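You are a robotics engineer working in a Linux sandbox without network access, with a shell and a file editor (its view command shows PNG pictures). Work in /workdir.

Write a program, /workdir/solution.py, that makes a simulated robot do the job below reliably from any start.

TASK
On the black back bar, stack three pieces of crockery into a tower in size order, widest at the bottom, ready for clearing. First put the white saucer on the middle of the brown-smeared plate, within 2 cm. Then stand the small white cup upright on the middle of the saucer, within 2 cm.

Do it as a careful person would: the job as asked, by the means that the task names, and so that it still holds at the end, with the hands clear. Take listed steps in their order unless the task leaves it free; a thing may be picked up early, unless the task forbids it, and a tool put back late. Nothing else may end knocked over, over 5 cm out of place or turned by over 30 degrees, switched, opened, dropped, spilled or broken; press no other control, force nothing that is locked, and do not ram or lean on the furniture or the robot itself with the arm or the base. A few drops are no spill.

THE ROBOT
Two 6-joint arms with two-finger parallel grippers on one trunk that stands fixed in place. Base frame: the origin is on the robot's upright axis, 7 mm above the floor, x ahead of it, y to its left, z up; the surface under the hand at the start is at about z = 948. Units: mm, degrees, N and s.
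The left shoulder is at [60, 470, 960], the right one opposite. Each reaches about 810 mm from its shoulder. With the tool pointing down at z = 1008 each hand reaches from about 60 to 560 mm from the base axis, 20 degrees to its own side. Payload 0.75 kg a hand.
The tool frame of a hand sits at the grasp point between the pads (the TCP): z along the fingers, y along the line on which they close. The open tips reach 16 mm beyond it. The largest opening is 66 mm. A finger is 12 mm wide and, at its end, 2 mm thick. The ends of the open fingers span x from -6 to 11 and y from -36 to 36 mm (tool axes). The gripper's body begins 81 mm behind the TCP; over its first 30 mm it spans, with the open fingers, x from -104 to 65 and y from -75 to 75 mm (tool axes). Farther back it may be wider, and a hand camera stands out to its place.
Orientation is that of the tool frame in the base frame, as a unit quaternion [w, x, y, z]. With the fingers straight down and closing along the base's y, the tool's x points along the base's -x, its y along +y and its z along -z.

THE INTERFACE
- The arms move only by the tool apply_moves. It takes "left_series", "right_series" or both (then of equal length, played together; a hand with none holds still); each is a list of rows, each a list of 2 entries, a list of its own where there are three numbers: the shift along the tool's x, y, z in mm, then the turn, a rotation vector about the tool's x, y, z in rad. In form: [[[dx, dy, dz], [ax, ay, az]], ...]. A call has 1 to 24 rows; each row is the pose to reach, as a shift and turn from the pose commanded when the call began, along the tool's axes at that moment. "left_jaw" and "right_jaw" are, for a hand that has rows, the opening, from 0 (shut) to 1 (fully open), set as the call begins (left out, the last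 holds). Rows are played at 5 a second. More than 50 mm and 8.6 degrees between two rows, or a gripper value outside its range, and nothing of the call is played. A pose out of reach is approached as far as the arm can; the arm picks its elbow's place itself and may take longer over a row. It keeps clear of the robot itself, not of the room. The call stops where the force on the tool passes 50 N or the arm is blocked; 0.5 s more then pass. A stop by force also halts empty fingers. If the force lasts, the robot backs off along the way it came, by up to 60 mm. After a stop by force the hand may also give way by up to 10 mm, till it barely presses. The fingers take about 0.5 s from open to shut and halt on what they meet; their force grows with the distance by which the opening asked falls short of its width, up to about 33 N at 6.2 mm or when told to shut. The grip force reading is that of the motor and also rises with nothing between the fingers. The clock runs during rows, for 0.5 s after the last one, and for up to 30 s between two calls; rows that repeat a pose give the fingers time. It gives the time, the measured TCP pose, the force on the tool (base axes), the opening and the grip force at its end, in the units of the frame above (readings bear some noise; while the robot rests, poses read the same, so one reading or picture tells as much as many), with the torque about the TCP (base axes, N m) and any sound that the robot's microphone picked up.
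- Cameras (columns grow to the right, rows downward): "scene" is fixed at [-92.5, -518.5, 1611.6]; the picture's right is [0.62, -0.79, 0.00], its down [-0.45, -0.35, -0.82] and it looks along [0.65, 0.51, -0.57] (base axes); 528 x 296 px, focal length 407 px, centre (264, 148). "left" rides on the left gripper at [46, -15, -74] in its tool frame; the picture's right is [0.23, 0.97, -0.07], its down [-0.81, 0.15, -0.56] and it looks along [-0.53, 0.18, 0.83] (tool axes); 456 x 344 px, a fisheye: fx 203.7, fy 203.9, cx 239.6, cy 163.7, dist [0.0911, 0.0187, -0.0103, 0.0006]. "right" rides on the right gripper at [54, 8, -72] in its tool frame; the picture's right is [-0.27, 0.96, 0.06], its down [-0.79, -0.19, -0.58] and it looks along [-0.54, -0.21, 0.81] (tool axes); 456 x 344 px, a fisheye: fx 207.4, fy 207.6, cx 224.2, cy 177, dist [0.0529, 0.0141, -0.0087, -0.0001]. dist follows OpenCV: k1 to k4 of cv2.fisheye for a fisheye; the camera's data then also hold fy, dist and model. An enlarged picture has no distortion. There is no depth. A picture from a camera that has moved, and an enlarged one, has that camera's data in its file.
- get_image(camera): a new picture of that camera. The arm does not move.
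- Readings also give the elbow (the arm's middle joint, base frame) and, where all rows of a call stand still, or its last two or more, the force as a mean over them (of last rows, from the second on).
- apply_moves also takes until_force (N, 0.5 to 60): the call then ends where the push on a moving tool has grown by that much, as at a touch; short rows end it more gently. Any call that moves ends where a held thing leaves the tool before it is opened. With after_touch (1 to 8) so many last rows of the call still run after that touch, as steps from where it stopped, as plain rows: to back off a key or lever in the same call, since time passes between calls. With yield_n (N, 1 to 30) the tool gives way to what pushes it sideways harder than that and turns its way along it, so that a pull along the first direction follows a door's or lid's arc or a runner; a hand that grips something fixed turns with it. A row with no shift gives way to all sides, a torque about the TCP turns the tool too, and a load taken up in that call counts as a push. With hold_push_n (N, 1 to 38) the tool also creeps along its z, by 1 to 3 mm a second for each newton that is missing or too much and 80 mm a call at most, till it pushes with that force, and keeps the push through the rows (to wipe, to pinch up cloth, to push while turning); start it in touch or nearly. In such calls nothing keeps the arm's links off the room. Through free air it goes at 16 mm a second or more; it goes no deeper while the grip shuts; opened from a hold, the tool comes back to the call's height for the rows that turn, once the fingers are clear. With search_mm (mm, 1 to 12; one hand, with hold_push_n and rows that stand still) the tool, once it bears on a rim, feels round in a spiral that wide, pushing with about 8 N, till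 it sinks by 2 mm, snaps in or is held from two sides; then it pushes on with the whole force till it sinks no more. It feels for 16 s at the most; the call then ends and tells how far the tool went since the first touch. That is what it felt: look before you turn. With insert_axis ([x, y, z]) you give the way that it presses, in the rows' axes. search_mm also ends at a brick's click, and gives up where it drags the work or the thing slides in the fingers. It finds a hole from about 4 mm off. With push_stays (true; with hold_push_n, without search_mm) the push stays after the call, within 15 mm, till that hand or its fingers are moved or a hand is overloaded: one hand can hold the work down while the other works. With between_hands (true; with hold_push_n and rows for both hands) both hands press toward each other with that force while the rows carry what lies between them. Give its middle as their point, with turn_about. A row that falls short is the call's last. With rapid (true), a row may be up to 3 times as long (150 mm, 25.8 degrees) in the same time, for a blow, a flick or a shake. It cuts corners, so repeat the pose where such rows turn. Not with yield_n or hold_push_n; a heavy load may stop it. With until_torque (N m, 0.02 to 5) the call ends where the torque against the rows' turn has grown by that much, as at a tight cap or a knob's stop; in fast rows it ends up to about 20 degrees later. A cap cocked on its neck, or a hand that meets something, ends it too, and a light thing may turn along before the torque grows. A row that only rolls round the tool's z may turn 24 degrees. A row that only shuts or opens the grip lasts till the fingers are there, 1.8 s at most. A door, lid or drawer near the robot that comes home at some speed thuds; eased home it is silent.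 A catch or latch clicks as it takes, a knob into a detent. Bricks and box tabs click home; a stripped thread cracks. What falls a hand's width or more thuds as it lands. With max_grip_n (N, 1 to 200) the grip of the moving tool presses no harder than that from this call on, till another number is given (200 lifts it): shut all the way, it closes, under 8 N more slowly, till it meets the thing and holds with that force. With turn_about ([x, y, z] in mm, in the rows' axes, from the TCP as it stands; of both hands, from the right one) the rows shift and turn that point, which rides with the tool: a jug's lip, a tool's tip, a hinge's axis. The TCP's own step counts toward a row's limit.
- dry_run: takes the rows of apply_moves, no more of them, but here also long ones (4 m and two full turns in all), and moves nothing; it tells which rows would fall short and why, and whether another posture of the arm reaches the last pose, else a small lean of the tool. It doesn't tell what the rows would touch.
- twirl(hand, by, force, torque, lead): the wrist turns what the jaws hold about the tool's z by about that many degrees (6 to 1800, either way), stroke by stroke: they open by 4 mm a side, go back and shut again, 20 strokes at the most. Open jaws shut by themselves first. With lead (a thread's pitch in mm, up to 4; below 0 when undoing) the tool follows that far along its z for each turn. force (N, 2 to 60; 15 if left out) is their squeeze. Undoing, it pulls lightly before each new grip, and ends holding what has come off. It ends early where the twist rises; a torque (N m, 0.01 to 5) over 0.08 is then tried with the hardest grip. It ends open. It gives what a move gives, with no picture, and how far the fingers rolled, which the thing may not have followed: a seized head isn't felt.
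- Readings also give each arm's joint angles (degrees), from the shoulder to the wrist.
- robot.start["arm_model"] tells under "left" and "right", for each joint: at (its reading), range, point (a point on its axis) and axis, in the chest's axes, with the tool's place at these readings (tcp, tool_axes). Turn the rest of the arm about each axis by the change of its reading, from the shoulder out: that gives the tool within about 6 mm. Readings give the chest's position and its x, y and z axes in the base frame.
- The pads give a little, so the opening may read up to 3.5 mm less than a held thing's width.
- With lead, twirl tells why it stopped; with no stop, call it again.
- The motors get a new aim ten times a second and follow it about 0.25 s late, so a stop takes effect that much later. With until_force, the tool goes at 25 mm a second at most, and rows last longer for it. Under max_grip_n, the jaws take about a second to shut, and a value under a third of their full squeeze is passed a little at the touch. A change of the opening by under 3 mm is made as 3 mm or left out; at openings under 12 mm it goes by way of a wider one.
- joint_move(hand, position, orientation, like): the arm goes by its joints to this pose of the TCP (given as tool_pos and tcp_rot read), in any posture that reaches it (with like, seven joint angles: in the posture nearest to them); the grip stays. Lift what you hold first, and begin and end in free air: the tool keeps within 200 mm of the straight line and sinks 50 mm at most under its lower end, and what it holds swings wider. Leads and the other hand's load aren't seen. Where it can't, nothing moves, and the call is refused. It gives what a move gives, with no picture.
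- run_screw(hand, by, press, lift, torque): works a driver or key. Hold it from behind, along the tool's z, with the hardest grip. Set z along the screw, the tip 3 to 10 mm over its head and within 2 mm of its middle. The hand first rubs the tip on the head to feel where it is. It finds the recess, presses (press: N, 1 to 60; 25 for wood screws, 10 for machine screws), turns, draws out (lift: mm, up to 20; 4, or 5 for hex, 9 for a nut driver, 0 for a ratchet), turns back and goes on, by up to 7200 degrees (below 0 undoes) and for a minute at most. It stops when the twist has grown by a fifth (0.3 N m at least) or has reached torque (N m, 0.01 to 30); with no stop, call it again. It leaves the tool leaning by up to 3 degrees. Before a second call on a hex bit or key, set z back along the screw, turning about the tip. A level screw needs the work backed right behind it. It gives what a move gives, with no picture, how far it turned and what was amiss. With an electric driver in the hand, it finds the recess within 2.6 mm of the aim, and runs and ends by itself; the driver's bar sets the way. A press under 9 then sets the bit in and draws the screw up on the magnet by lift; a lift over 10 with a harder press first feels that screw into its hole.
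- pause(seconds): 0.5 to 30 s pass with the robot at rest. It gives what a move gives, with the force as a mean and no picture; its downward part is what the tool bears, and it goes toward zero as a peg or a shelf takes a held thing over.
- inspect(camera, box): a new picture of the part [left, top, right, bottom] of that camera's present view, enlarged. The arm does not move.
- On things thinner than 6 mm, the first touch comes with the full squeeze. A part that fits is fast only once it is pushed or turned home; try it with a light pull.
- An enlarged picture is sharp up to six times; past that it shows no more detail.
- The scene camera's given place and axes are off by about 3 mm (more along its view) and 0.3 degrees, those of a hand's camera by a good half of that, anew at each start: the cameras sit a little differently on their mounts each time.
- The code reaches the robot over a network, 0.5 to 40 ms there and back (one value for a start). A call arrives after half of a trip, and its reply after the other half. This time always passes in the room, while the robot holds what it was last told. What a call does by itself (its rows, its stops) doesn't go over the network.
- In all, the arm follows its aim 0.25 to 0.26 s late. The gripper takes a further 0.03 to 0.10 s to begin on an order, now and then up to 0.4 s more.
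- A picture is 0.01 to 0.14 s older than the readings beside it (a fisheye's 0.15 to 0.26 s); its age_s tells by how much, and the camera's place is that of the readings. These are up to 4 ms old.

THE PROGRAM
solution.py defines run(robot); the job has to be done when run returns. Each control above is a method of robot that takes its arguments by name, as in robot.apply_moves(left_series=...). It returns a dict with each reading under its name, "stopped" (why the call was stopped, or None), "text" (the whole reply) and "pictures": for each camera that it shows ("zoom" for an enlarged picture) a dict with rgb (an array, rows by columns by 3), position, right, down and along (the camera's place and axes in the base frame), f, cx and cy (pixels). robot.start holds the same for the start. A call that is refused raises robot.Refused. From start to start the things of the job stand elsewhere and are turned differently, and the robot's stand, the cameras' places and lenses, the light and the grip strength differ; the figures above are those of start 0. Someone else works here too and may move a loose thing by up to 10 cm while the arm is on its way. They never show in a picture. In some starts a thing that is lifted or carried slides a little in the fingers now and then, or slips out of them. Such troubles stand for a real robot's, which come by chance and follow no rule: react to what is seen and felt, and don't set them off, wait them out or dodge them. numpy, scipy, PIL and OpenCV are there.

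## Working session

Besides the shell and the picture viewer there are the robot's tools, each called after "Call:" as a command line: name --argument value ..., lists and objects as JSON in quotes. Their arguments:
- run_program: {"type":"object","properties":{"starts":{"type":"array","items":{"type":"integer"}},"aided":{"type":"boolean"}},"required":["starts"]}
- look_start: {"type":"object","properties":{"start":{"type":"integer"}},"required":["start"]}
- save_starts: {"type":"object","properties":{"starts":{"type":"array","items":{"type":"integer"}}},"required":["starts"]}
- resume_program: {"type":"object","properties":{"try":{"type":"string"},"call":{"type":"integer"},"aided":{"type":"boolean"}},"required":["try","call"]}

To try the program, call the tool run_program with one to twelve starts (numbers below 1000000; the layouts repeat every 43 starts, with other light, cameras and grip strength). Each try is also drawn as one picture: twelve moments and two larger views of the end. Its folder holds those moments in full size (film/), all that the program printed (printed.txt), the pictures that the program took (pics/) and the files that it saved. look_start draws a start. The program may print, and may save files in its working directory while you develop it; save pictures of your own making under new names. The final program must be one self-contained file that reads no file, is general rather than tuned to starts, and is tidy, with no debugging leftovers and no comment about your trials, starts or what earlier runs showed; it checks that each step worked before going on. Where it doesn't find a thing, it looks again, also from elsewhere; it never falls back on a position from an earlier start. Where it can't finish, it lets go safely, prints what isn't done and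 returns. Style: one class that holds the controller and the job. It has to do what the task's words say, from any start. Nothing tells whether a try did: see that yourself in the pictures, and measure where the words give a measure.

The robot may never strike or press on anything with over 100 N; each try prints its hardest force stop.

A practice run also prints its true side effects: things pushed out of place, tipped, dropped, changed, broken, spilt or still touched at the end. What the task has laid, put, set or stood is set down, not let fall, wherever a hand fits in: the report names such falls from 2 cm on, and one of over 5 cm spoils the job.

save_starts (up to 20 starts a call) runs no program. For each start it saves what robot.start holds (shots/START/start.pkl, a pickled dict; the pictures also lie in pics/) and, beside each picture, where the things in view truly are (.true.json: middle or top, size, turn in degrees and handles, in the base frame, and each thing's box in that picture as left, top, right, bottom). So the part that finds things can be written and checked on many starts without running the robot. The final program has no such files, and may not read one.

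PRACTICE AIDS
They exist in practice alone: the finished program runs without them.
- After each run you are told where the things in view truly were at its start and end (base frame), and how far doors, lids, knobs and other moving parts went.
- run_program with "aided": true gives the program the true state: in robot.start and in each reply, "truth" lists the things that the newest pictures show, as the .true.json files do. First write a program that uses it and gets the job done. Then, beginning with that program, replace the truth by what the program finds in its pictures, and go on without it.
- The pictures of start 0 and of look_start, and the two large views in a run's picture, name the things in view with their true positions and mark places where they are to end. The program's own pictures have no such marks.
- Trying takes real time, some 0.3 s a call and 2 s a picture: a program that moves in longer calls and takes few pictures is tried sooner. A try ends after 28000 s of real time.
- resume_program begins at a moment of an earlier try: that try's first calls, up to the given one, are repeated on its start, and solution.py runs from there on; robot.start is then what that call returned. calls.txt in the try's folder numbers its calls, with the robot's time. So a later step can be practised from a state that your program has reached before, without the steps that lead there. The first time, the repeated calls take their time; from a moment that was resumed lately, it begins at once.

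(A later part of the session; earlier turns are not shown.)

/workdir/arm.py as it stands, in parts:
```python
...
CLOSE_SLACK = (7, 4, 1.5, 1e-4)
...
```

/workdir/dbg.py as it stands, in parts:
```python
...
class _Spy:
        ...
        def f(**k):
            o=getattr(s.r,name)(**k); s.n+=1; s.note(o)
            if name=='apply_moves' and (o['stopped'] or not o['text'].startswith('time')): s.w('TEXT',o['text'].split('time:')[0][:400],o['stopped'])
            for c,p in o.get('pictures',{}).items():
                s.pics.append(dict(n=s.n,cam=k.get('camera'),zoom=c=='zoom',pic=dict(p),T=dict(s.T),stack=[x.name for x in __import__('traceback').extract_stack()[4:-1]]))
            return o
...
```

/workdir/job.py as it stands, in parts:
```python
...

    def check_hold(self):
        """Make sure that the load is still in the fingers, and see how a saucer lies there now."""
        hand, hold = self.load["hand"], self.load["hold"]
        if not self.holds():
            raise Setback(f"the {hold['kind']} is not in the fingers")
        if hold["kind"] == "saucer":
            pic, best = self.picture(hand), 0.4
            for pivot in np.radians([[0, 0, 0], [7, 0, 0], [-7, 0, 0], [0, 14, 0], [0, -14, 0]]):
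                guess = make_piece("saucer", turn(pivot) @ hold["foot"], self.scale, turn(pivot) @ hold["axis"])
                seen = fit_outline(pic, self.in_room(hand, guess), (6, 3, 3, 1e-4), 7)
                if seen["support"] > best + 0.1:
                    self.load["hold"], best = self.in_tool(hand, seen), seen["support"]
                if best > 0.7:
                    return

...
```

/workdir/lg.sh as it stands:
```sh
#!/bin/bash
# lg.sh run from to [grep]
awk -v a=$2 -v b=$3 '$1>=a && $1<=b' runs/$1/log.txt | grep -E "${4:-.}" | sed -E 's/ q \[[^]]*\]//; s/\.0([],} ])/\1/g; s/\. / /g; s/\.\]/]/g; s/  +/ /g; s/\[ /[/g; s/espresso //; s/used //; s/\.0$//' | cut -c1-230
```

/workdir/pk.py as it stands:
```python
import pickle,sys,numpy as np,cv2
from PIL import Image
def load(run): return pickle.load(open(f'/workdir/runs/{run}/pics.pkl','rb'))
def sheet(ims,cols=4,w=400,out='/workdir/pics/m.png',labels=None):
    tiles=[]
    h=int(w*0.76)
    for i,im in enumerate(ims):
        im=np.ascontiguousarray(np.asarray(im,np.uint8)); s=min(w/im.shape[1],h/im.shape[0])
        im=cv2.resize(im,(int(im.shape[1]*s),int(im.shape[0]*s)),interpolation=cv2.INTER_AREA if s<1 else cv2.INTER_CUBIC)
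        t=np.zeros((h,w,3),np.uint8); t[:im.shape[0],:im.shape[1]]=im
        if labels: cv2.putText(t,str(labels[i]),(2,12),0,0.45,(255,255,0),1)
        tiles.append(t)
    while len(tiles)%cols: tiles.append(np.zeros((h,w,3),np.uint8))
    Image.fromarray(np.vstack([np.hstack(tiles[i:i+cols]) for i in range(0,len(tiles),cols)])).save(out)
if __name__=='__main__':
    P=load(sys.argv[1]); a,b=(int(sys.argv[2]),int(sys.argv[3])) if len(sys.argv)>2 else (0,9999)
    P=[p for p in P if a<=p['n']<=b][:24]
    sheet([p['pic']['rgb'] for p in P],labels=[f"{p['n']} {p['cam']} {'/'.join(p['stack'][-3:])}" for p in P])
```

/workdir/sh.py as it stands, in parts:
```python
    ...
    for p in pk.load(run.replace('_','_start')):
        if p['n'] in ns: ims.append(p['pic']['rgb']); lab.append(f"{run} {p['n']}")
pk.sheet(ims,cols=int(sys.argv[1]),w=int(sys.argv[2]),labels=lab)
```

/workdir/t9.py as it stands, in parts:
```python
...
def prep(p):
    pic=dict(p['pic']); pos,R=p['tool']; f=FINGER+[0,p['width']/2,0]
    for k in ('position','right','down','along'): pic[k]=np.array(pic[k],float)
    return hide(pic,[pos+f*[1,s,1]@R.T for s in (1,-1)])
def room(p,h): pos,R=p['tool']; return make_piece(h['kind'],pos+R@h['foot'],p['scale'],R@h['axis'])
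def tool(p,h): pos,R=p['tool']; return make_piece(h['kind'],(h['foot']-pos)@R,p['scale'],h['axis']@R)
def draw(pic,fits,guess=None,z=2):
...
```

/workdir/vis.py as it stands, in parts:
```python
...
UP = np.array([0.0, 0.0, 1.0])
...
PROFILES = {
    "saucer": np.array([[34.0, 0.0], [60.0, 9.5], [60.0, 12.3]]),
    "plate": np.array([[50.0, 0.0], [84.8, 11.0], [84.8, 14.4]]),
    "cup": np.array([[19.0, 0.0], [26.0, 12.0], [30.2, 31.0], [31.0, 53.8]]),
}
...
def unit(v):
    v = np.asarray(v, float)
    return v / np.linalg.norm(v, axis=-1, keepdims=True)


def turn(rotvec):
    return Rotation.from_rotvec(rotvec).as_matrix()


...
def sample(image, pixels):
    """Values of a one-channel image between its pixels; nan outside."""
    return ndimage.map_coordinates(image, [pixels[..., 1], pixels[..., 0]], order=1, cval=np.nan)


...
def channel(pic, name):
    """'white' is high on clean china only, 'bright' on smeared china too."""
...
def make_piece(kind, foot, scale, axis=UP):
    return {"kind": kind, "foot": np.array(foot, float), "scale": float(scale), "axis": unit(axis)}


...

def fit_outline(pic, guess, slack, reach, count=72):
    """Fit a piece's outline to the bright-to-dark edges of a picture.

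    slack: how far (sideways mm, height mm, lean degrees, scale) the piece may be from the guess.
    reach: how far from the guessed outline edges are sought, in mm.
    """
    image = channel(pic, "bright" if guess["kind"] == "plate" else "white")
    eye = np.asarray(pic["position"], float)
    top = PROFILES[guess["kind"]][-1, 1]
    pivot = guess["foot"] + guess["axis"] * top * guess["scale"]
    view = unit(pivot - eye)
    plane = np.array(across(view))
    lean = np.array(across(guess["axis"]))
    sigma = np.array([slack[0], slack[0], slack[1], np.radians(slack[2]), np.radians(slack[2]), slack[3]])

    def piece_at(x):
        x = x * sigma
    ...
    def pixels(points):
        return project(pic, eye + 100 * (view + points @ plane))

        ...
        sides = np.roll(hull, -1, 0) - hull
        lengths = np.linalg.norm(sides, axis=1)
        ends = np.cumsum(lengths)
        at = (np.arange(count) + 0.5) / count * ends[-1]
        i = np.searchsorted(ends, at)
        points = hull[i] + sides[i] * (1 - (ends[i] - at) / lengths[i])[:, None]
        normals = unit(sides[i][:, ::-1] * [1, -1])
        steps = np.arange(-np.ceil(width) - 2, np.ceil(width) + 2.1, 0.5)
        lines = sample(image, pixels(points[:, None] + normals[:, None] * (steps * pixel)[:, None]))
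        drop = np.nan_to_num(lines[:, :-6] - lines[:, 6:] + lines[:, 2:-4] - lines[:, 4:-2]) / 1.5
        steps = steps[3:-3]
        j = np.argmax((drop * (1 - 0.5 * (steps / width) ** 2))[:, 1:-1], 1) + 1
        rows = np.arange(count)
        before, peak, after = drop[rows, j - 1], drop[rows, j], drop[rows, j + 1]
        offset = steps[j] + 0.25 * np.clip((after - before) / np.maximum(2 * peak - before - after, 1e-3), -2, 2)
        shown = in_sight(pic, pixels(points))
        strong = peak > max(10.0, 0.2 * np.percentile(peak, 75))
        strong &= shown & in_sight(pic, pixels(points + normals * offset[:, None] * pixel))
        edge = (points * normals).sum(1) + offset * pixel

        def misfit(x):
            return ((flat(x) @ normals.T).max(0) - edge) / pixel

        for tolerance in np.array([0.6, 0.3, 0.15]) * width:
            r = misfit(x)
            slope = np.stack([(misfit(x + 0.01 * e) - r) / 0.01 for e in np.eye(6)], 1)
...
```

View /workdir/pics/m.png

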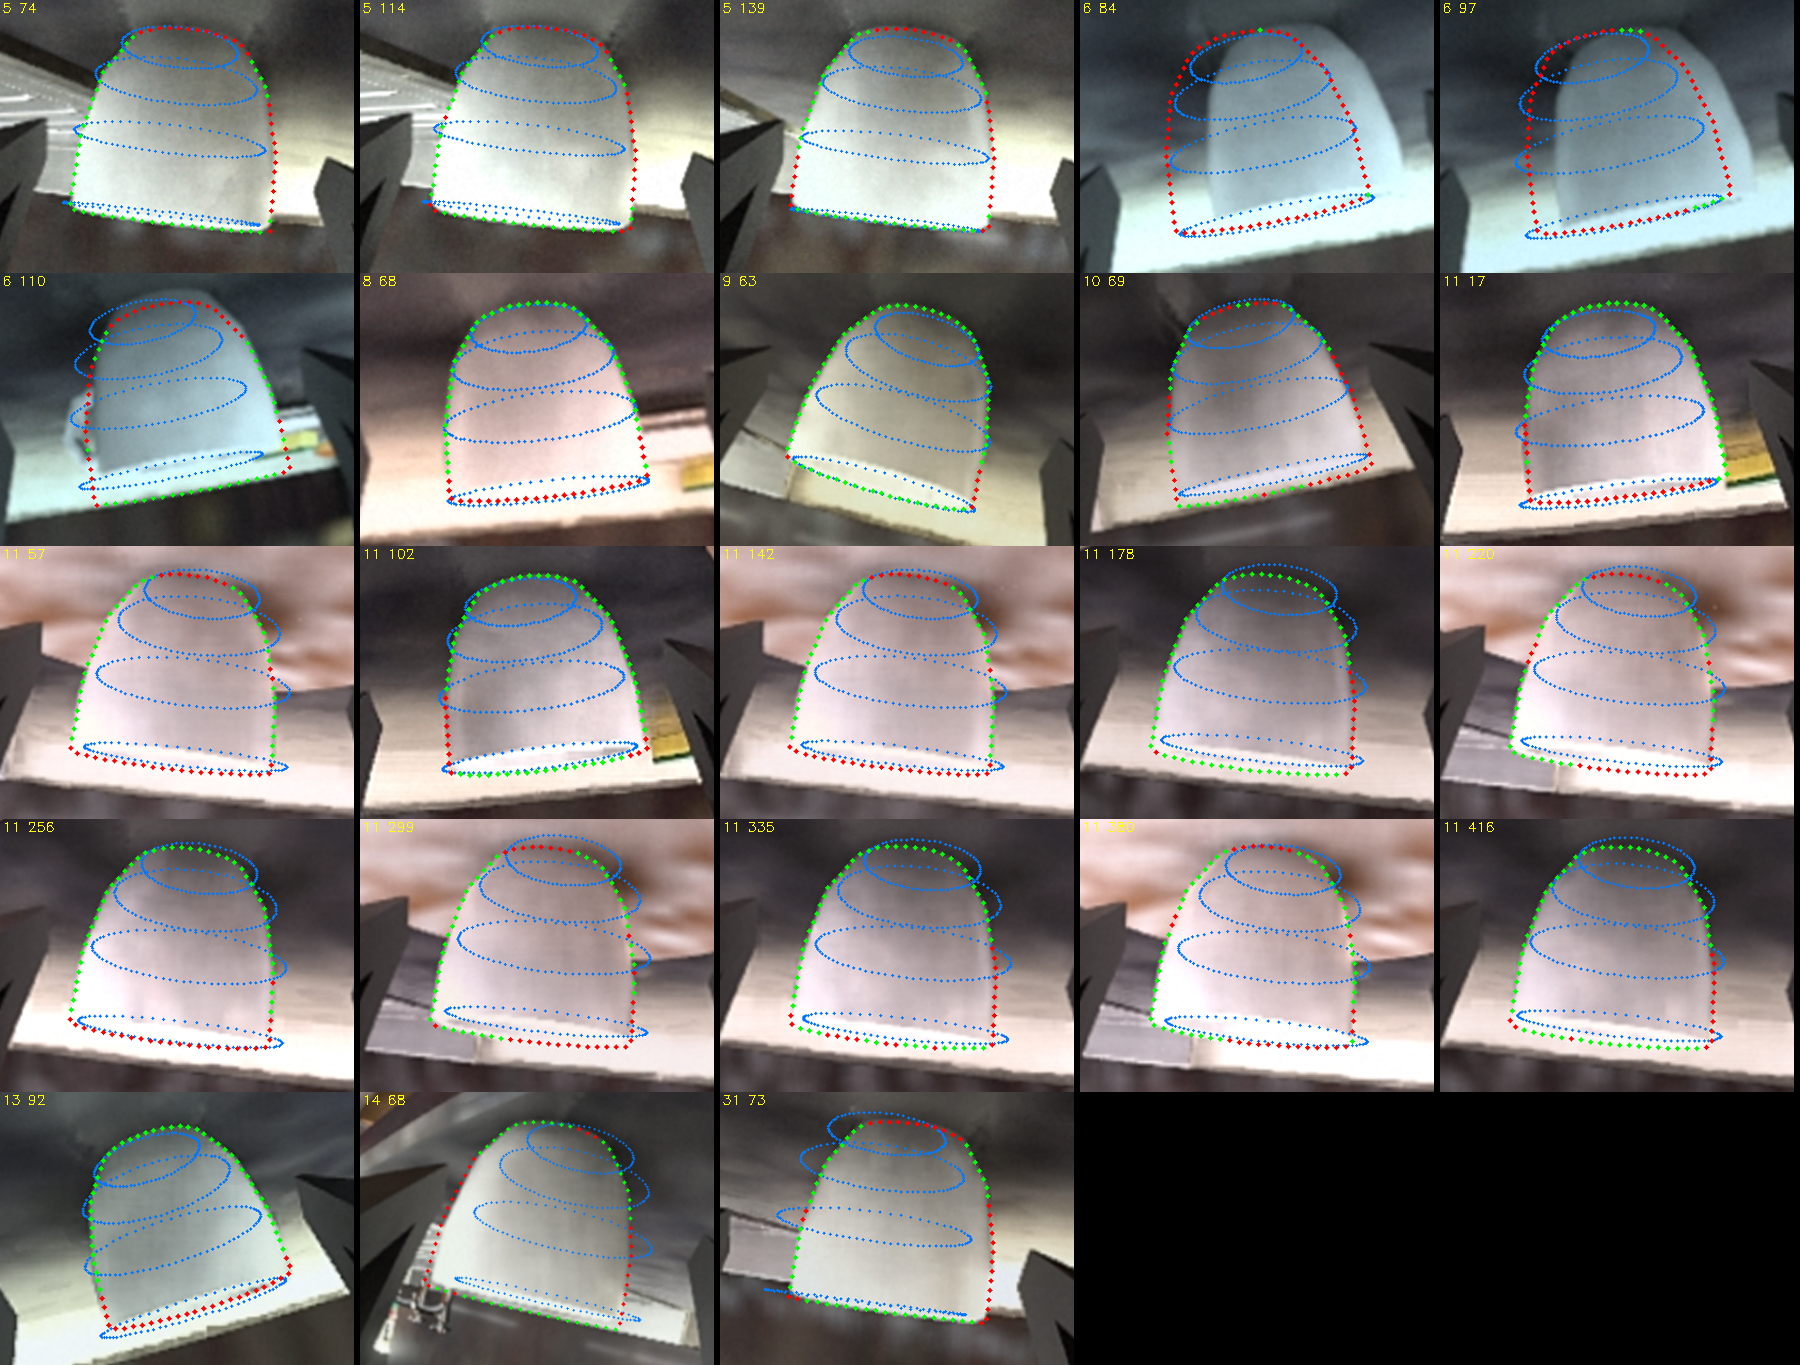

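```bash
cd /workdir && cat > t10.py <<'E'
from t9 import *
for st in (5,6,8,9,10,13,14,26,31):
    P=pk.load(f'011_start{st}')
    for a,b in zip(P,P[1:]):
        if b['n']==a['n']+1 and a['cam']==b['cam']!='scene' and not a['zoom'] and not b['zoom']:
            A,B=[cv2.cvtColor(np.ascontiguousarray(x['pic']['rgb']),cv2.COLOR_RGB2GRAY) for x in (a,b)]
            m=np.zeros_like(A); m[:140,60:400]=1
            pts=cv2.goodFeaturesToTrack(A,60,0.05,5,mask=m); q,s,_=cv2.calcOpticalFlowPyrLK(A,B,pts,None)
            d=np.linalg.norm(q-pts,axis=2)[s==1]
            print(st,a['n'],np.percentile(d,[20,50,80]),b['tool'][0]-a['tool'][0],np.array(b['pic']['position'])-a['pic']['position'],a['pic'].get('age_s'),b['pic'].get('age_s'))
E
python3 t10.py; head -50 runs/011_start6/calls.txt | cut -c1-150; sed -n 80,90p runs/011_start6/calls.txt | cut -c1-200;  ./lg.sh 011_start6 78 85
```

```text
5 40 [0.14 0.22 0.29] [0. 0. 0.] [0. 0. 0.] 0.21 0.211
5 43 [0.2  0.43 1.13] [0. 0. 0.] [0. 0. 0.] 0.224 0.224
5 87 [0.22 0.38 0.57] [0. 0. 0.] [0. 0. 0.] 0.216 0.203
5 153 [0.28 0.47 0.84] [0. 0. 0.] [0. 0. 0.] 0.207 0.194
5 156 [0.13 0.22 0.34] [0. 0. 0.] [0. 0. 0.] 0.22 0.217
6 44 [0.69 1.29 2.87] [0. 0. 0.] [0. 0. 0.] 0.214 0.22
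6 124 [0.14 0.28 0.49] [0. 0. 0.] [0. 0. 0.] 0.176 0.176
8 38 [0.31 0.44 0.67] [0. 0. 0.] [0. 0. 0.] 0.217 0.207
8 80 [0.35 0.54 2.17] [0. 0. 0.] [0. 0. 0.] 0.228 0.234
9 36 [0.2  0.35 0.52] [0. 0. 0.] [ 0.1 -0.1  0. ] 0.232 0.235
9 78 [0.1  0.23 0.51] [0. 0. 0.] [0. 0. 0.] 0.255 0.242
9 81 [0.24 0.45 1.04] [0. 0. 0.] [0. 0. 0.] 0.23 0.25
10 41 [0.09 0.14 0.26] [0. 0. 0.] [0. 0. 0.] 0.227 0.21
10 83 [0.04 0.06 0.09] [0. 0. 0.] [0. 0. 0.] 0.166 0.186
10 86 [0.17 0.28 0.52] [0. 0. 0.] [0. 0. 0.] 0.173 0.183
13 48 [0.19 0.94 1.33] [0. 0. 0.] [0.  0.  0.1] 0.233 0.204
13 104 [0.15 0.22 0.4 ] [0. 0. 0.] [0. 0. 0.] 0.212 0.219
14 38 [0.01 0.02 0.03] [0. 0. 0.] [ 0.   0.  -0.1] 0.245 0.225
14 82 [0.3  0.47 0.76] [0. 0. 0.] [0. 0. 0.] 0.234 0.24
26 41 [0.21 0.24 0.37] [0. 0. 0.] [0. 0. 0.] 0.206 0.199
31 40 [0.11 0.16 0.24] [0. 0. 0.] [0. 0. 0.] 0.231 0.235
31 85 [0.39 0.69 3.16] [0. 0. 0.] [0.  0.1 0. ] 0.231 0.228
31 88 [0.14 0.27 0.43] [0. 0. 0.] [0. 0. 0.] 0.252 0.226
1 0.7 s joint_move
2 1.4 s joint_move
3 3.4 s apply_moves
4 6.3 s apply_moves
5 6.3 s get_image
6 6.8 s inspect
7 7.1 s inspect
8 7.2 s inspect
9 7.6 s inspect
10 7.9 s inspect
11 10.3 s apply_moves
12 12.6 s apply_moves
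13 12.6 s get_image
14 12.9 s inspect
15 12.9 s inspect
16 13.3 s inspect
17 17.4 s apply_moves
18 17.4 s get_image
19 18.9 s apply_moves
20 18.9 s get_image
21 20.5 s apply_moves
22 20.5 s get_image
23 21.7 s apply_moves
24 22.6 s apply_moves
25 23.5 s apply_moves
26 24.4 s apply_moves
27 25.3 s apply_moves
28 26.2 s apply_moves
29 27.4 s apply_moves
30 28.7 s apply_moves
31 30.0 s apply_moves
32 31.3 s apply_moves
33 33.0 s apply_moves
34 35.6 s apply_moves
35 37.5 s apply_moves
36 37.5 s get_image
37 39.1 s apply_moves
38 39.1 s get_image
39 40.6 s apply_moves
40 40.6 s get_image
41 42.2 s apply_moves
42 42.2 s get_image
43 44.0 s apply_moves
44 44.0 s get_image
45 44.0 s get_image
46 45.4 s apply_moves
47 46.7 s apply_moves
48 47.6 s apply_moves
49 48.5 s apply_moves
50 49.5 s apply_moves
80 88.7 s get_image
81 90.5 s apply_moves
82 90.5 s get_image
83 92.1 s apply_moves
84 92.1 s get_image
85 94.0 s apply_moves
86 95.6 s apply_moves
87 99.5 s apply_moves
88 99.5 s get_image
89 99.9 s inspect
90 99.9 s inspect
78 SURVEY level 838.9 scale 0.885 handle None {'plate': [516, 24, 839], 'cup': [395, -252, 838], 'saucer': [520, 24, 845]} {'saucer': [4, -0, 6]}
78 PLAN cup {'hand': 'right', 'tilt': 50, 'swing': 0, 'effort': 5.254463901810311}
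79 mv r [318 -303 986 38 -0 0] e [-0.3 0.7 -2.2] F [1 -1 7] w 66
80 track cup [401.2 -254.9 847.3] [-3.3 3.8] sup 0.9 strain 1
81 mv r [344 -288 941 46 -7 0] e [2.3 0 2 ] F [1 1 9] w 66
82 track cup [400.3 -254.9 846.6] [-4.8 3.8] sup 0.97 strain 0.4
83 mv r [350 -281 895 49 -8 0] e [-0.7 -0.6 0.6] F [1 1 9] w 66
84 PRINT Looking again: the cup is not where it was.
85 mv r [334 -292 912 49 -8 0] e [-0.2 -0.5 1 ] F [12 7 -7] w 66
```

```bash
cd /workdir && cat > t11.py <<'E'
from t9 import *
import glob,re
from scipy.optimize import least_squares
def Emin(a):
    v=np.cross(a,UP); return turn(v)
def Eroll(a,R):
    z=R[:,2]; h=unit(np.cross(UP,z)); 
    x=least_squares(lambda x:(turn(x[0]*z+x[1]*h)@a-UP)[:2],[0,0]).x
    return turn(x[0]*z+x[1]*h),np.degrees(x)
acc={0:[],1:[],2:[]}
for st in (5,6,7,8,9,10,11,13,14,26,31):
    seq=[]
    for p in pk.load(f'011_start{st}'):
        if 'guess' in p and 'close_in' in p['stack'] and p['guess']['kind']!='plate':
            k=p['guess']['kind']
            t=p['T']['saucer' if k=='saucer' else 'espresso cup']; c=np.array(t['centre'],float); K=p['T']['saucer']['size'][0]/120
            if k=='cup': c-=K*np.array([10.85*np.cos(np.radians(t['yaw'])),10.85*np.sin(np.radians(t['yaw'])),26.9])
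            else: c[2]-=6.15*K
            if np.linalg.norm(c[:2]-p['T']['used plate']['centre'][:2])<60: continue
            pic=prep(p); g=dict(p['guess'],scale=p['scale']); f=fit_outline(pic,g,p['args'][0],max(p['args'][1],12))
            pos,R=p['tool']; d=f['foot']-pos; fw=unit(R[:,2]*[1,1,0]); B=np.array([fw,np.cross(UP,fw),UP])
            E2,x=Eroll(f['axis'],R)
            e=[B@(pos+E@d-c) for E in (np.eye(3),Emin(f['axis']),E2)]
            print(st,p['n'],p['cam'][0],k,round(f['support'],2),*[v.round(0) for v in e],x.round(1))
    print()
E
python3 t11.py
```

```text
5 14 l saucer 1.0 [ 1. -1.  4.] [-1.  2.  2.] [-1.  1.  2.] [1.6 1.2]
5 16 l saucer 1.0 [-0.  1.  4.] [-2.  3.  2.] [-2.  1.  2.] [1.7 1.2]
5 18 l saucer 1.0 [-0.  3.  4.] [-1.  4.  2.] [-1.  2.  2.] [1.4 1.3]
5 70 l cup 0.99 [ 6. -3.  8.] [2. 0. 5.] [ 2. -2.  5.] [2.3 1.4]
5 72 l cup 1.0 [ 3. -2.  5.] [-2.  1.  3.] [-2. -1.  3.] [2.1 2.7]
5 74 l cup 0.64 [-1.  1.  7.] [-3.  2.  5.] [-3.  1.  5.] [1.9 2.2]
5 110 l cup 0.97 [ 5. -3.  6.] [ 1. -1.  3.] [ 1. -2.  3.] [1.3 1.4]
5 112 l cup 1.0 [ 2. -2.  5.] [-3.  0.  2.] [-3. -1.  2.] [1.5 3.3]
5 114 l cup 0.58 [-2.  1.  6.] [-4.  2.  4.] [-4.  1.  4.] [1.6 2.8]
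5 133 l cup 0.96 [ 2. -5.  3.] [ 0. -1.  1.] [-0. -3.  1.] [2.2 0.8]
5 137 l cup 1.0 [ 0. -4.  2.] [-3. -1.  0.] [-3. -3.  0.] [2.7 1.8]
5 139 l cup 0.64 [-5. -4.  1.] [-6. -3.  0.] [-6. -4.  0.] [2.4 1.2]

6 18 l saucer 1.0 [1. 6. 4.] [-3. 10.  2.] [-3.  8.  2.] [3.  2.1]
6 20 l saucer 1.0 [-3.  9.  7.] [-5. 12.  4.] [-5. 10.  4.] [2.7 1.8]
6 22 l saucer 1.0 [-3. 13.  6.] [-4. 14.  4.] [-4. 13.  4.] [2.1 1.8]
6 71 l cup 0.89 [ 6. -3.  7.] [3. 2. 5.] [ 3. -3.  5.] [3.3 1.2]
6 73 l cup 0.28 [-49.   4.  19.] [-51.   8.  18.] [-50.   4.  18.] [4.4 0.9]
6 80 r cup 0.9 [ 2. -1.  5.] [ 1. 11.  3.] [ 1. -0.  3.] [8.2 0.4]
6 82 r cup 0.97 [ 2. -1.  4.] [-2.  9.  2.] [-1.  3.  2.] [8.3 1.7]
6 84 r cup 0.62 [2. 9. 2.] [ 1. 15.  0.] [ 1. 10.  0.] [7.7 1.8]
6 93 r cup 0.92 [ 2. -2.  4.] [ 1. 10.  3.] [ 1. -0.  3.] [7.5 0.4]
6 95 r cup 0.97 [ 2. -1.  3.] [-2.  9.  1.] [-1.  3.  1.] [8.5 1.7]
6 97 r cup 0.61 [ 4. 10.  1.] [ 3. 16.  0.] [ 3. 10.  0.] [8.4 1.4]
6 106 r cup 0.93 [-1. -3.  0.] [-1. 10. -0.] [-1. -1. -0.] [8.4 0. ]
6 108 r cup 0.96 [-2. -2. -2.] [-4.  8. -3.] [-3.  2. -3.] [8.9 1.1]
6 110 r cup 0.49 [-12.   4.   4.] [-13.   8.   3.] [-12.   4.   3.] [7.7 1. ]

7 13 r saucer 1.0 [ 2.  3. -2.] [ 3. 12. -1.] [ 4.  7. -1.] [ 4.9 -0.8]
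7 15 r saucer 1.0 [ 2. 10. -3.] [ 3. 15. -2.] [ 3. 10. -2.] [ 5.  -0.8]
7 17 r saucer 1.0 [ 3. 15. -4.] [ 3. 17. -3.] [ 3. 13. -3.] [ 5.2 -0.5]
7 68 r cup 0.97 [ 1. -4. -1.] [ 0.  7. -2.] [ 0. -2. -2.] [6.7 0.2]
7 70 r cup 1.0 [-36.   6.  -4.] [-39.  14.  -6.] [-38.   6.  -6.] [6.2 1.5]

8 11 l saucer 1.0 [1. 2. 1.] [-3.  4. -2.] [-3.  3. -2.] [0.9 1.8]
8 13 l saucer 0.98 [-1.  4.  1.] [-3.  5. -1.] [-3.  4. -1.] [0.8 1.4]
8 15 l saucer 0.98 [-2.  6.  1.] [-3.  6. -1.] [-3.  6. -1.] [0.2 1.5]
8 64 r cup 0.92 [-2.  2.  3.] [-3.  1.  3.] [-2.  1.  3.] [-0.3  0.2]
8 66 r cup 0.94 [-3. -0.  2.] [-5.  0.  1.] [-5.  0.  1.] [0.4 1. ]
8 68 r cup 0.62 [-2. -0.  1.] [-3.  0. -0.] [-3. -0. -0.] [0.9 0.9]

9 12 l saucer 1.0 [-10.  -4. -11.] [-5. -5. -8.] [-5. -5. -8.] [-0.8 -2.4]
9 14 l saucer 1.0 [ -8.  -7. -11.] [-4. -8. -6.] [-4. -7. -6.] [-1.3 -3.1]
9 16 l saucer 0.96 [ -5.  -8. -11.] [-3. -9. -7.] [-3. -8. -7.] [-1.6 -2.6]
9 59 l cup 0.94 [  6. -10.   8.] [  3. -11.   6.] [  3. -10.   6.] [-0.6  1.5]
9 61 l cup 0.97 [  1. -12.   7.] [ -3. -13.   4.] [ -3. -12.   4.] [-1.3  2.8]
9 63 l cup 0.92 [ -2. -14.   6.] [ -5. -15.   3.] [ -5. -14.   3.] [-1.2  3.5]

10 11 l saucer 1.0 [6. 5. 6.] [1. 8. 2.] [1. 6. 2.] [1.8 2.4]
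10 13 l saucer 1.0 [3. 8. 4.] [-0.  9.  1.] [-0.  8.  1.] [1.5 2. ]
10 15 l saucer 0.93 [ 0. 10.  3.] [-1. 10.  1.] [-1.  9.  1.] [1.4 1.7]
10 65 r cup 0.97 [ 1. -3. -1.] [-2. -5. -2.] [-1. -4. -2.] [-0.8  0.8]
10 67 r cup 1.0 [ 1. -1. -1.] [-2. -3. -3.] [-2. -1. -3.] [-1.3  1.9]
10 69 r cup 0.46 [-3. -1.  3.] [-5. -2.  1.] [-5. -1.  1.] [-0.9  2.3]

11 12 r cup 0.96 [7. 4. 6.] [5. 8. 5.] [5. 4. 5.] [2.6 0.7]
11 15 r cup 0.99 [6. 8. 5.] [ 2. 11.  3.] [2. 9. 3.] [2.4 2.4]
11 17 r cup 0.75 [ 4. 11.  5.] [ 1. 12.  2.] [ 1. 11.  2.] [2.3 2.8]
11 90 l cup 0.96 [-1. 10. -7.] [-0. -1. -7.] [-0.  7. -7.] [-6.6 -0.4]
11 92 l cup 0.04 [-66.  82. -10.] [-65.  75.  -9.] [-65.  79.  -9.] [-5.8 -0.5]
11 98 r cup 0.94 [9. 5. 6.] [7. 7. 4.] [7. 5. 4.] [1.8 0.9]
11 100 r cup 0.99 [7. 8. 5.] [ 3. 11.  2.] [3. 9. 2.] [2.3 2.2]
11 102 r cup 0.82 [ 5. 11.  5.] [ 2. 13.  3.] [ 2. 11.  3.] [2.3 2.8]
11 174 l cup 0.97 [ 1. 14. -4.] [ 1.  2. -5.] [ 0. 12. -5.] [-7.4 -0.2]
11 176 l cup 1.0 [ 4. 15. -4.] [ 2.  5. -5.] [ 2. 11. -5.] [-8.8  0.9]
11 178 l cup 0.82 [ 5. 12. -1.] [ 3.  7. -3.] [ 3. 12. -3.] [-8.3  1.5]
11 251 l cup 0.97 [ 3. 13. -4.] [ 2.  0. -5.] [ 2. 11. -5.] [-8.2 -0. ]
11 254 l cup 1.0 [ 4. 14. -3.] [ 2.  4. -4.] [ 2. 11. -4.] [-8.7  0.8]
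11 256 l cup 0.49 [-1. 12.  3.] [-2.  7.  2.] [-2. 11.  2.] [-7.9  1.2]
11 330 l cup 0.97 [ 3. 13. -4.] [ 2.  1. -5.] [ 2. 11. -5.] [-7.9  0.1]
11 333 l cup 1.0 [ 4. 14. -3.] [ 2.  4. -5.] [ 3. 11. -5.] [-8.8  0.9]
11 335 l cup 0.71 [ 5. 10. -2.] [ 4.  5. -3.] [ 4. 11. -3.] [-8.3  1.4]
11 411 l cup 0.97 [ 3. 14. -4.] [ 2.  1. -5.] [ 2. 11. -5.] [-8.1 -0.1]
11 414 l cup 1.0 [ 3. 14. -4.] [ 2.  4. -4.] [ 2. 11. -4.] [-8.3  0.5]
11 416 l cup 0.81 [ 5. 12. -2.] [ 4.  7. -3.] [ 4. 12. -3.] [-7.9  1. ]

13 21 r saucer 1.0 [2. 3. 2.] [2. 1. 2.] [2. 2. 2.] [-0.9  0.4]
13 23 r saucer 0.97 [2. 2. 2.] [1. 1. 1.] [1. 1. 1.] [-0.7  0.2]
13 25 r saucer 0.98 [2. 2. 1.] [2. 1. 0.] [2. 2. 0.] [-0.7  0.4]
13 88 r cup 0.96 [3. 0. 5.] [1. 1. 3.] [1. 0. 3.] [0.3 0.9]
13 90 r cup 1.0 [3. 1. 4.] [-2.  1.  1.] [-2.  1.  1.] [-0.3  2.4]
13 92 r cup 0.62 [4. 4. 2.] [ 2.  3. -1.] [ 2.  4. -1.] [-0.1  2.3]

14 12 l saucer 1.0 [2. 6. 2.] [-0. -3.  0.] [-0.  3.  0.] [-6.1  0.9]
14 14 l saucer 1.0 [0. 1. 1.] [-1. -5.  0.] [-1.  1.  0.] [-6.4  0.8]
14 16 l saucer 1.0 [-0. -8.  1.] [ -1. -11.  -1.] [-1. -6. -1.] [-6.1  1.3]
14 64 l cup 0.9 [13.  7.  2.] [11. -2.  0.] [10.  5.  0.] [-5.6  0.7]
14 66 l cup 0.96 [ 8. -1.  0.] [ 4. -9. -1.] [ 5. -5. -1.] [-6.6  2.4]
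14 68 l cup 0.61 [ 6. -9.  2.] [  4. -13.  -0.] [  4. -10.  -0.] [-5.7  2.7]

26 13 r saucer 1.0 [ 4.  5. 12.] [-0. -2.  9.] [-1.  3.  9.] [-5.  2.]
26 15 r saucer 1.0 [ 1.  2. 13.] [-1. -3. 10.] [-1.  2. 10.] [-5.1  1.9]
26 17 r saucer 0.98 [ 1. -1. 12.] [-0. -3.  9.] [-0.  1.  9.] [-4.7  2.2]

31 12 l saucer 0.98 [ 6.  4. 10.] [-0.  1.  6.] [-0.  3.  6.] [-2.2  3. ]
31 14 l saucer 0.96 [ 3.  7. 11.] [-1.  4.  7.] [-1.  6.  7.] [-2.7  2.8]
31 16 l saucer 0.94 [ 1.  8. 10.] [-1.  6.  6.] [-1.  9.  6.] [-3.2  2.8]
31 66 l cup 0.96 [-6.  4. -5.] [-4.  2. -4.] [-4.  3. -4.] [-1.3 -0.6]
31 70 l cup 0.99 [-2. 10. -5.] [-2.  8. -5.] [-3.  9. -5.] [-1.3  0.1]
31 73 l cup 0.64 [-2. 17. -3.] [-2. 16. -3.] [-2. 17. -3.] [-1.6 -0.2]
```

```bash
cd /workdir && python3 - <<'E'
s=open('vis.py').read()
s=s.replace('''def fit_outline(pic, guess, slack, reach, count=72):''','''def fit_outline(pic, guess, slack, reach, any_ground=False, count=72):''')
s=s.replace('''    reach: how far from the guessed outline edges are sought, in mm.
    """
    image = channel(pic, "bright" if guess["kind"] == "plate" else "white")
''','''    reach: how far from the guessed outline edges are sought, in mm.
    any_ground: take every change of colour for an edge, as the piece is not seen against the black bar.
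    """
    names = ["red", "green", "blue"] if any_ground else ["bright" if guess["kind"] == "plate" else "white"]
''')
s=s.replace('''        lines = sample(image, pixels(points[:, None] + normals[:, None] * (steps * pixel)[:, None]))
        drop = np.nan_to_num(lines[:, :-6] - lines[:, 6:] + lines[:, 2:-4] - lines[:, 4:-2]) / 1.5
''','''        probes = pixels(points[:, None] + normals[:, None] * (steps * pixel)[:, None])
        lines = np.stack([sample(channel(pic, name), probes) for name in names], -1)
        drop = np.nan_to_num(lines[:, :-6] - lines[:, 6:] + lines[:, 2:-4] - lines[:, 4:-2]) / 1.5
        drop = np.sqrt((drop ** 2).mean(-1)) if any_ground else drop[..., 0]
''')
s=s.replace('''        strong = peak > max(10.0, 0.2 * np.percentile(peak, 75))
''','''        strong = peak > (8.0 if any_ground else max(10.0, 0.2 * np.percentile(peak, 75)))
''')
open('vis.py','w').write(s)
E
cat > t12.py <<'E'
from t9 import *
ims=[];lab=[]
for st in (5,6,8,9,10,11,13,14,31):
    for p in pk.load(f'011_start{st}'):
        if 'guess' in p and p['guess']['kind']=='cup' and p['args'][0]==CLOSE_SLACK:
            pic=prep(p); g=dict(p['guess'],scale=p['scale']); t=time.time()
            fs=[fit_outline(pic,dict(g,foot=g['foot']+p['tool'][1][:,1]*s),(4,2,1.5,1e-4),3,True) for s in (0,-4,4,-8,8,-12,12)]
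            f=max(fs,key=lambda f:f['support'])
            print(st,p['n'],np.array([f['support'] for f in fs]),tool(p,f)['foot']-tool(p,g)['foot'],f['foot']-g['foot'],round(time.time()-t,2))
            ims.append(draw(pic,[f])); lab.append(f"{st} {p['n']}")
pk.sheet(ims,6,300,labels=lab)
E
python3 t12.py
```

```text
5 74 [0.83 0.36 0.83 0.39 0.85 0.33 0.32] [ 0.93  2.39 -3.55] [-2.01  3.78  0.91] 0.18
5 114 [0.79 0.4  0.81 0.35 0.32 0.32 0.32] [ 1.01  2.25 -3.99] [-2.45  3.85  1.05] 0.18
5 139 [0.79 0.44 0.75 0.41 0.31 0.41 0.28] [ 3.35  0.25 -3.52] [-4.72  0.51 -1.05] 0.18
6 84 [0.1  0.07 0.14 0.04 0.74 0.05 0.74] [-0.09 10.29  1.85] [-5.12  8.83 -2.25] 0.17
6 97 [0.15 0.15 0.85 0.07 0.85 0.06 0.85] [-1.15 10.9   1.14] [-5.45  9.52 -1.01] 0.17
6 110 [0.12 0.1  0.65 0.07 0.65 0.01 0.61] [1.   6.72 1.54] [-5.18  3.89 -2.57] 0.18
8 68 [0.62 0.61 0.62 0.07 0.11 0.07 0.12] [-0.02 -0.23  1.42] [ 1.03  0.34 -0.95] 0.17
9 63 [0.96 0.94 0.97 0.94 0.28 0.23 0.19] [ 2.25 -2.15 -2.19] [-3.68 -0.92 -0.33] 0.17
10 69 [0.78 0.78 0.78 0.15 0.21 0.11 0.16] [-0.58 -0.1  -0.34] [ 0.15 -0.06  0.66] 0.17
11 17 [0.82 0.29 0.82 0.15 0.28 0.19 0.36] [1.41 2.93 1.13] [-2.11  1.96 -1.89] 0.17
11 57 [0.76 0.74 0.19 0.42 0.19 0.29 0.23] [-2.13 -3.59  1.44] [ 1.08 -4.28  0.12] 0.18
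11 102 [0.75 0.28 0.74 0.26 0.27 0.18 0.31] [0.62 2.62 0.05] [-2.09  1.58 -0.59] 0.18
11 142 [0.75 0.72 0.31 0.32 0.29 0.38 0.23] [-1.81 -3.11  0.88] [ 0.67 -3.62  0.37] 0.19
11 178 [0.74 0.72 0.1  0.46 0.2  0.11 0.17] [-3.74 -2.6   2.05] [ 2.6  -4.11  1.13] 0.2
11 220 [0.39 0.47 0.32 0.31 0.29 0.22 0.3 ] [ 0.37 -3.18  1.7 ] [-1.01 -2.99 -1.78] 0.19
11 256 [0.62 0.61 0.08 0.6  0.06 0.03 0.03] [-2.09 -2.68  1.16] [ 0.98 -3.42  0.5 ] 0.19
11 299 [0.31 0.46 0.22 0.33 0.24 0.29 0.27] [-1.17 -4.01  2.26] [-0.37 -4.6  -1.15] 0.2
11 335 [0.78 0.71 0.07 0.68 0.14 0.19 0.03] [-2.84 -3.84  0.18] [ 0.26 -4.52  1.55] 0.2
11 380 [0.67 0.67 0.25 0.67 0.22 0.29 0.14] [-0.93 -4.29 -0.32] [-2.23 -3.77  0.43] 0.2
11 416 [0.82 0.71 0.1  0.21 0.11 0.12 0.08] [-3.27 -2.14  0.67] [ 1.55 -3.21  1.73] 0.19
13 92 [0.83 0.83 0.83 0.28 0.88 0.21 0.33] [0.72 2.89 1.33] [-1.13  2.71 -1.41] 0.19
14 68 [0.26 0.89 0.29 0.89 0.28 0.89 0.17] [-0.95 -8.05 -1.41] [-6.94 -4.31  0.92] 0.18
31 73 [0.38 0.33 0.89 0.26 0.85 0.29 0.85] [-0.76  7.74 -1.07] [3.25 7.03 1.26] 0.18
```

View /workdir/pics/m.png

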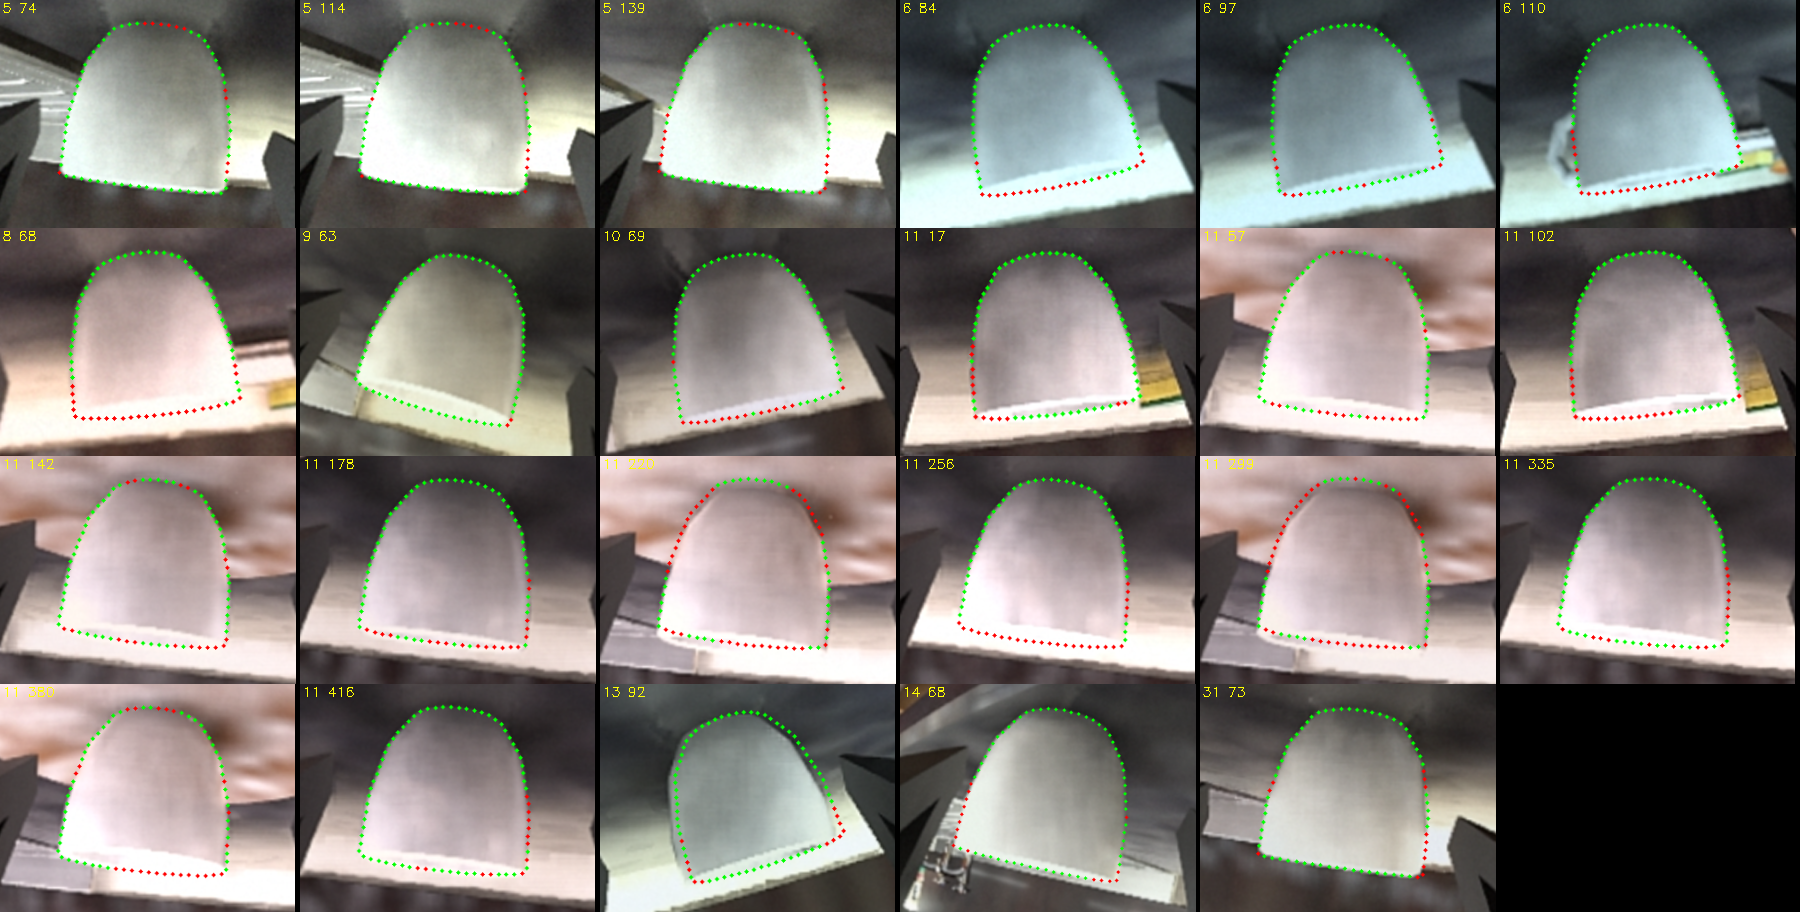

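```bash
cd /workdir && cat > t13.py <<'E'
from t9 import *
kind=sys.argv[1]
def slid(hold,shift,pivot):
    R=turn(np.radians(pivot)); c=np.array([0,0,8.])
    return make_piece(hold['kind'],c+R@(hold['foot']+shift-c),hold['scale'],R@hold['axis'])
def family(hold):
    if hold['kind']=='cup':
        return [slid(hold,-hold['axis']*d,[0,a,0]) for d in (0,8,16,24) for a in (0,12,-12,24,-24)]
    s=np.sign(hold['axis'][1])
    return [slid(hold,[0,0,d],[a*s,b,0]) for b in (0,14,-14) for d in (0,7) for a in (0,5,10,15,-5)]
ims=[];lab=[]
for run in sys.argv[2:]:
    hold=None;last=-9
    for p in pk.load(run.replace('_','_start')):
        if 'check_hold' in p['stack'] and p['hold']['kind']==kind:
            if 'carry' not in p['stack']: hold=p['hold']
            pic=prep(p); t=time.time(); best=None
            for i,g in enumerate(family(hold)):
                f=fit_outline(pic,room(p,g),(5,3,4,1e-4),4,True)
                if best is None or f['support']>best['support']+0.05: best=f; bi=i
                if best['support']>0.75: break
            if best['support']>0.45: hold=tool(p,best)
            T=p['T']['saucer' if kind=='saucer' else 'espresso cup']
            mid=best['foot']+best['axis']*PROFILES[kind][-1,1]/2*p['scale']
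            print(run,p['n'],bi,i,round(best['support'],2),hold['foot'].round(0),hold['axis'],'tilt',round(np.degrees(np.arccos(best['axis'][2]))),T['tilt'],(mid-T['centre']).round(),round(time.time()-t,2))
            if i or len(ims)<3: ims.append(draw(pic,[best])); lab.append(f"{run} {p['n']}")
pk.sheet(ims[:30],6,300,labels=lab)
E
python3 t13.py cup 011_5 011_6 011_10 011_14 011_31
```

```text
011_5 81 15 15 0.84 [54. -1. 33.] [-0.85  0.02 -0.53] tilt 5 3 [-12.   1.   4.] 0.57
011_5 83 0 0 0.9 [54. -2. 34.] [-0.84  0.04 -0.54] tilt 6 3 [-12.   2.   4.] 0.05
011_5 85 0 0 0.95 [54. -1. 34.] [-0.83  0.04 -0.55] tilt 7 3 [-13.   2.   4.] 0.05
011_5 87 0 0 0.92 [54. -1. 34.] [-0.83  0.05 -0.55] tilt 7 3 [-13.   1.   4.] 0.05
011_5 90 0 0 0.92 [54. -1. 35.] [-0.83  0.04 -0.55] tilt 7 3 [-12.   1.   4.] 0.05
011_5 92 0 0 0.87 [54. -1. 34.] [-0.83  0.04 -0.55] tilt 7 3 [-12.   2.   4.] 0.05
011_5 94 0 0 0.89 [54. -1. 34.] [-0.84  0.04 -0.55] tilt 6 3 [-12.   2.   4.] 0.05
011_5 120 0 0 0.9 [35.  1. 22.] [-0.86 -0.01 -0.51] tilt 3 0 [-13.   4.   5.] 0.05
011_5 145 0 0 0.88 [33.  0. 21.] [-0.86 -0.   -0.52] tilt 3 1 [-15.  -2.   1.] 0.05
011_5 147 0 0 0.94 [33.  0. 21.] [-0.86  0.   -0.51] tilt 3 1 [-15.  -3.   0.] 0.05
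011_5 149 0 0 0.96 [33.  1. 21.] [-0.86  0.   -0.5 ] tilt 3 0 [-16.  -4.  -1.] 0.05
011_5 151 0 0 0.85 [33.  1. 21.] [-0.87  0.   -0.5 ] tilt 3 1 [-16.  -4.  -2.] 0.05
011_5 153 0 0 0.86 [34.  1. 21.] [-0.86  0.   -0.51] tilt 3 1 [-15.  -6.  -2.] 0.05
011_5 156 0 0 0.76 [34.  1. 19.] [-0.87 -0.01 -0.5 ] tilt 3 2 [-15.  -6.  -2.] 0.05
011_6 116 5 5 0.8 [25. -0. 32.] [-0.73  0.   -0.68] tilt 7 0 [-15.   1.  -1.] 0.24
011_6 118 0 0 0.9 [25. -0. 33.] [-0.72  0.01 -0.69] tilt 8 1 [-14.   1.  -1.] 0.05
011_6 120 15 15 0.79 [38. -1. 49.] [-0.72  0.   -0.69] tilt 7 10 [-9.  4. -4.] 0.58
011_6 122 0 19 0.74 [38. -1. 47.] [-0.74 -0.   -0.67] tilt 7 10 [-10.   3.  -2.] 0.71
011_6 124 0 19 0.67 [40. -0. 44.] [-0.76 -0.01 -0.65] tilt 5 14 [-10.   2.  -1.] 0.69
011_10 75 2 19 0.73 [25. -1. 31.] [-0.64  0.01 -0.77] tilt 12 1 [-12.  -5.   1.] 0.69
011_10 77 18 19 0.65 [53. -3. 30.] [-0.91  0.02 -0.42] tilt 14 22 [-10.  -5.   7.] 0.71
011_10 79 0 19 0.64 [53. -3. 29.] [-0.91  0.03 -0.41] tilt 15 21 [-10.  -6.   6.] 0.72
011_10 81 0 19 0.59 [53. -3. 30.] [-0.92  0.03 -0.39] tilt 15 21 [-9. -6.  6.] 0.71
011_10 83 0 19 0.72 [54. -3. 30.] [-0.93  0.04 -0.37] tilt 17 21 [-8. -6.  4.] 0.71
011_10 86 0 19 0.69 [54. -4. 29.] [-0.93  0.05 -0.36] tilt 20 24 [-8. -6.  5.] 0.69
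011_10 89 0 19 0.45 [53. -4. 35.] [-0.92  0.03 -0.38] tilt 16 28 [-12.  -4.   9.] 0.68
011_10 91 0 19 0.62 [52. -3. 34.] [-0.93  0.01 -0.37] tilt 17 28 [-12.  -2.   9.] 0.71
011_10 93 0 19 0.65 [53. -3. 35.] [-0.94  0.   -0.35] tilt 18 28 [-11.  -1.   8.] 0.7
011_10 95 0 19 0.65 [53. -3. 35.] [-0.94  0.   -0.33] tilt 19 28 [-11.   1.   7.] 0.66
011_14 74 0 0 0.76 [28. -1. 30.] [-0.76  0.01 -0.65] tilt 5 0 [-16.  -6.   2.] 0.05
011_14 76 0 0 0.78 [29. -0. 30.] [-0.78  0.02 -0.63] tilt 5 1 [-16.  -8.   1.] 0.05
011_14 78 0 0 0.78 [29. -1. 30.] [-0.78  0.02 -0.62] tilt 4 2 [-15.  -9.   2.] 0.05
011_14 80 0 0 0.82 [29. -1. 31.] [-0.79  0.02 -0.62] tilt 4 2 [-14. -11.   2.] 0.05
011_14 82 0 0 0.77 [29. -1. 31.] [-0.79  0.02 -0.61] tilt 3 3 [-13. -12.   2.] 0.05
011_31 79 0 0 0.85 [29.  2. 21.] [-0.86 -0.02 -0.51] tilt 2 0 [-4.  9. -5.] 0.04
011_31 81 0 0 0.81 [29.  2. 21.] [-0.86 -0.02 -0.5 ] tilt 2 0 [-3. 12. -5.] 0.04
011_31 83 0 0 0.85 [29.  2. 21.] [-0.87 -0.02 -0.5 ] tilt 2 0 [-3. 12. -3.] 0.04
011_31 85 0 0 0.78 [29.  3. 21.] [-0.87 -0.02 -0.49] tilt 2 1 [-4. 11. -3.] 0.04
011_31 88 0 0 0.83 [29.  2. 21.] [-0.87 -0.02 -0.5 ] tilt 4 3 [-6. 11. -3.] 0.04
```

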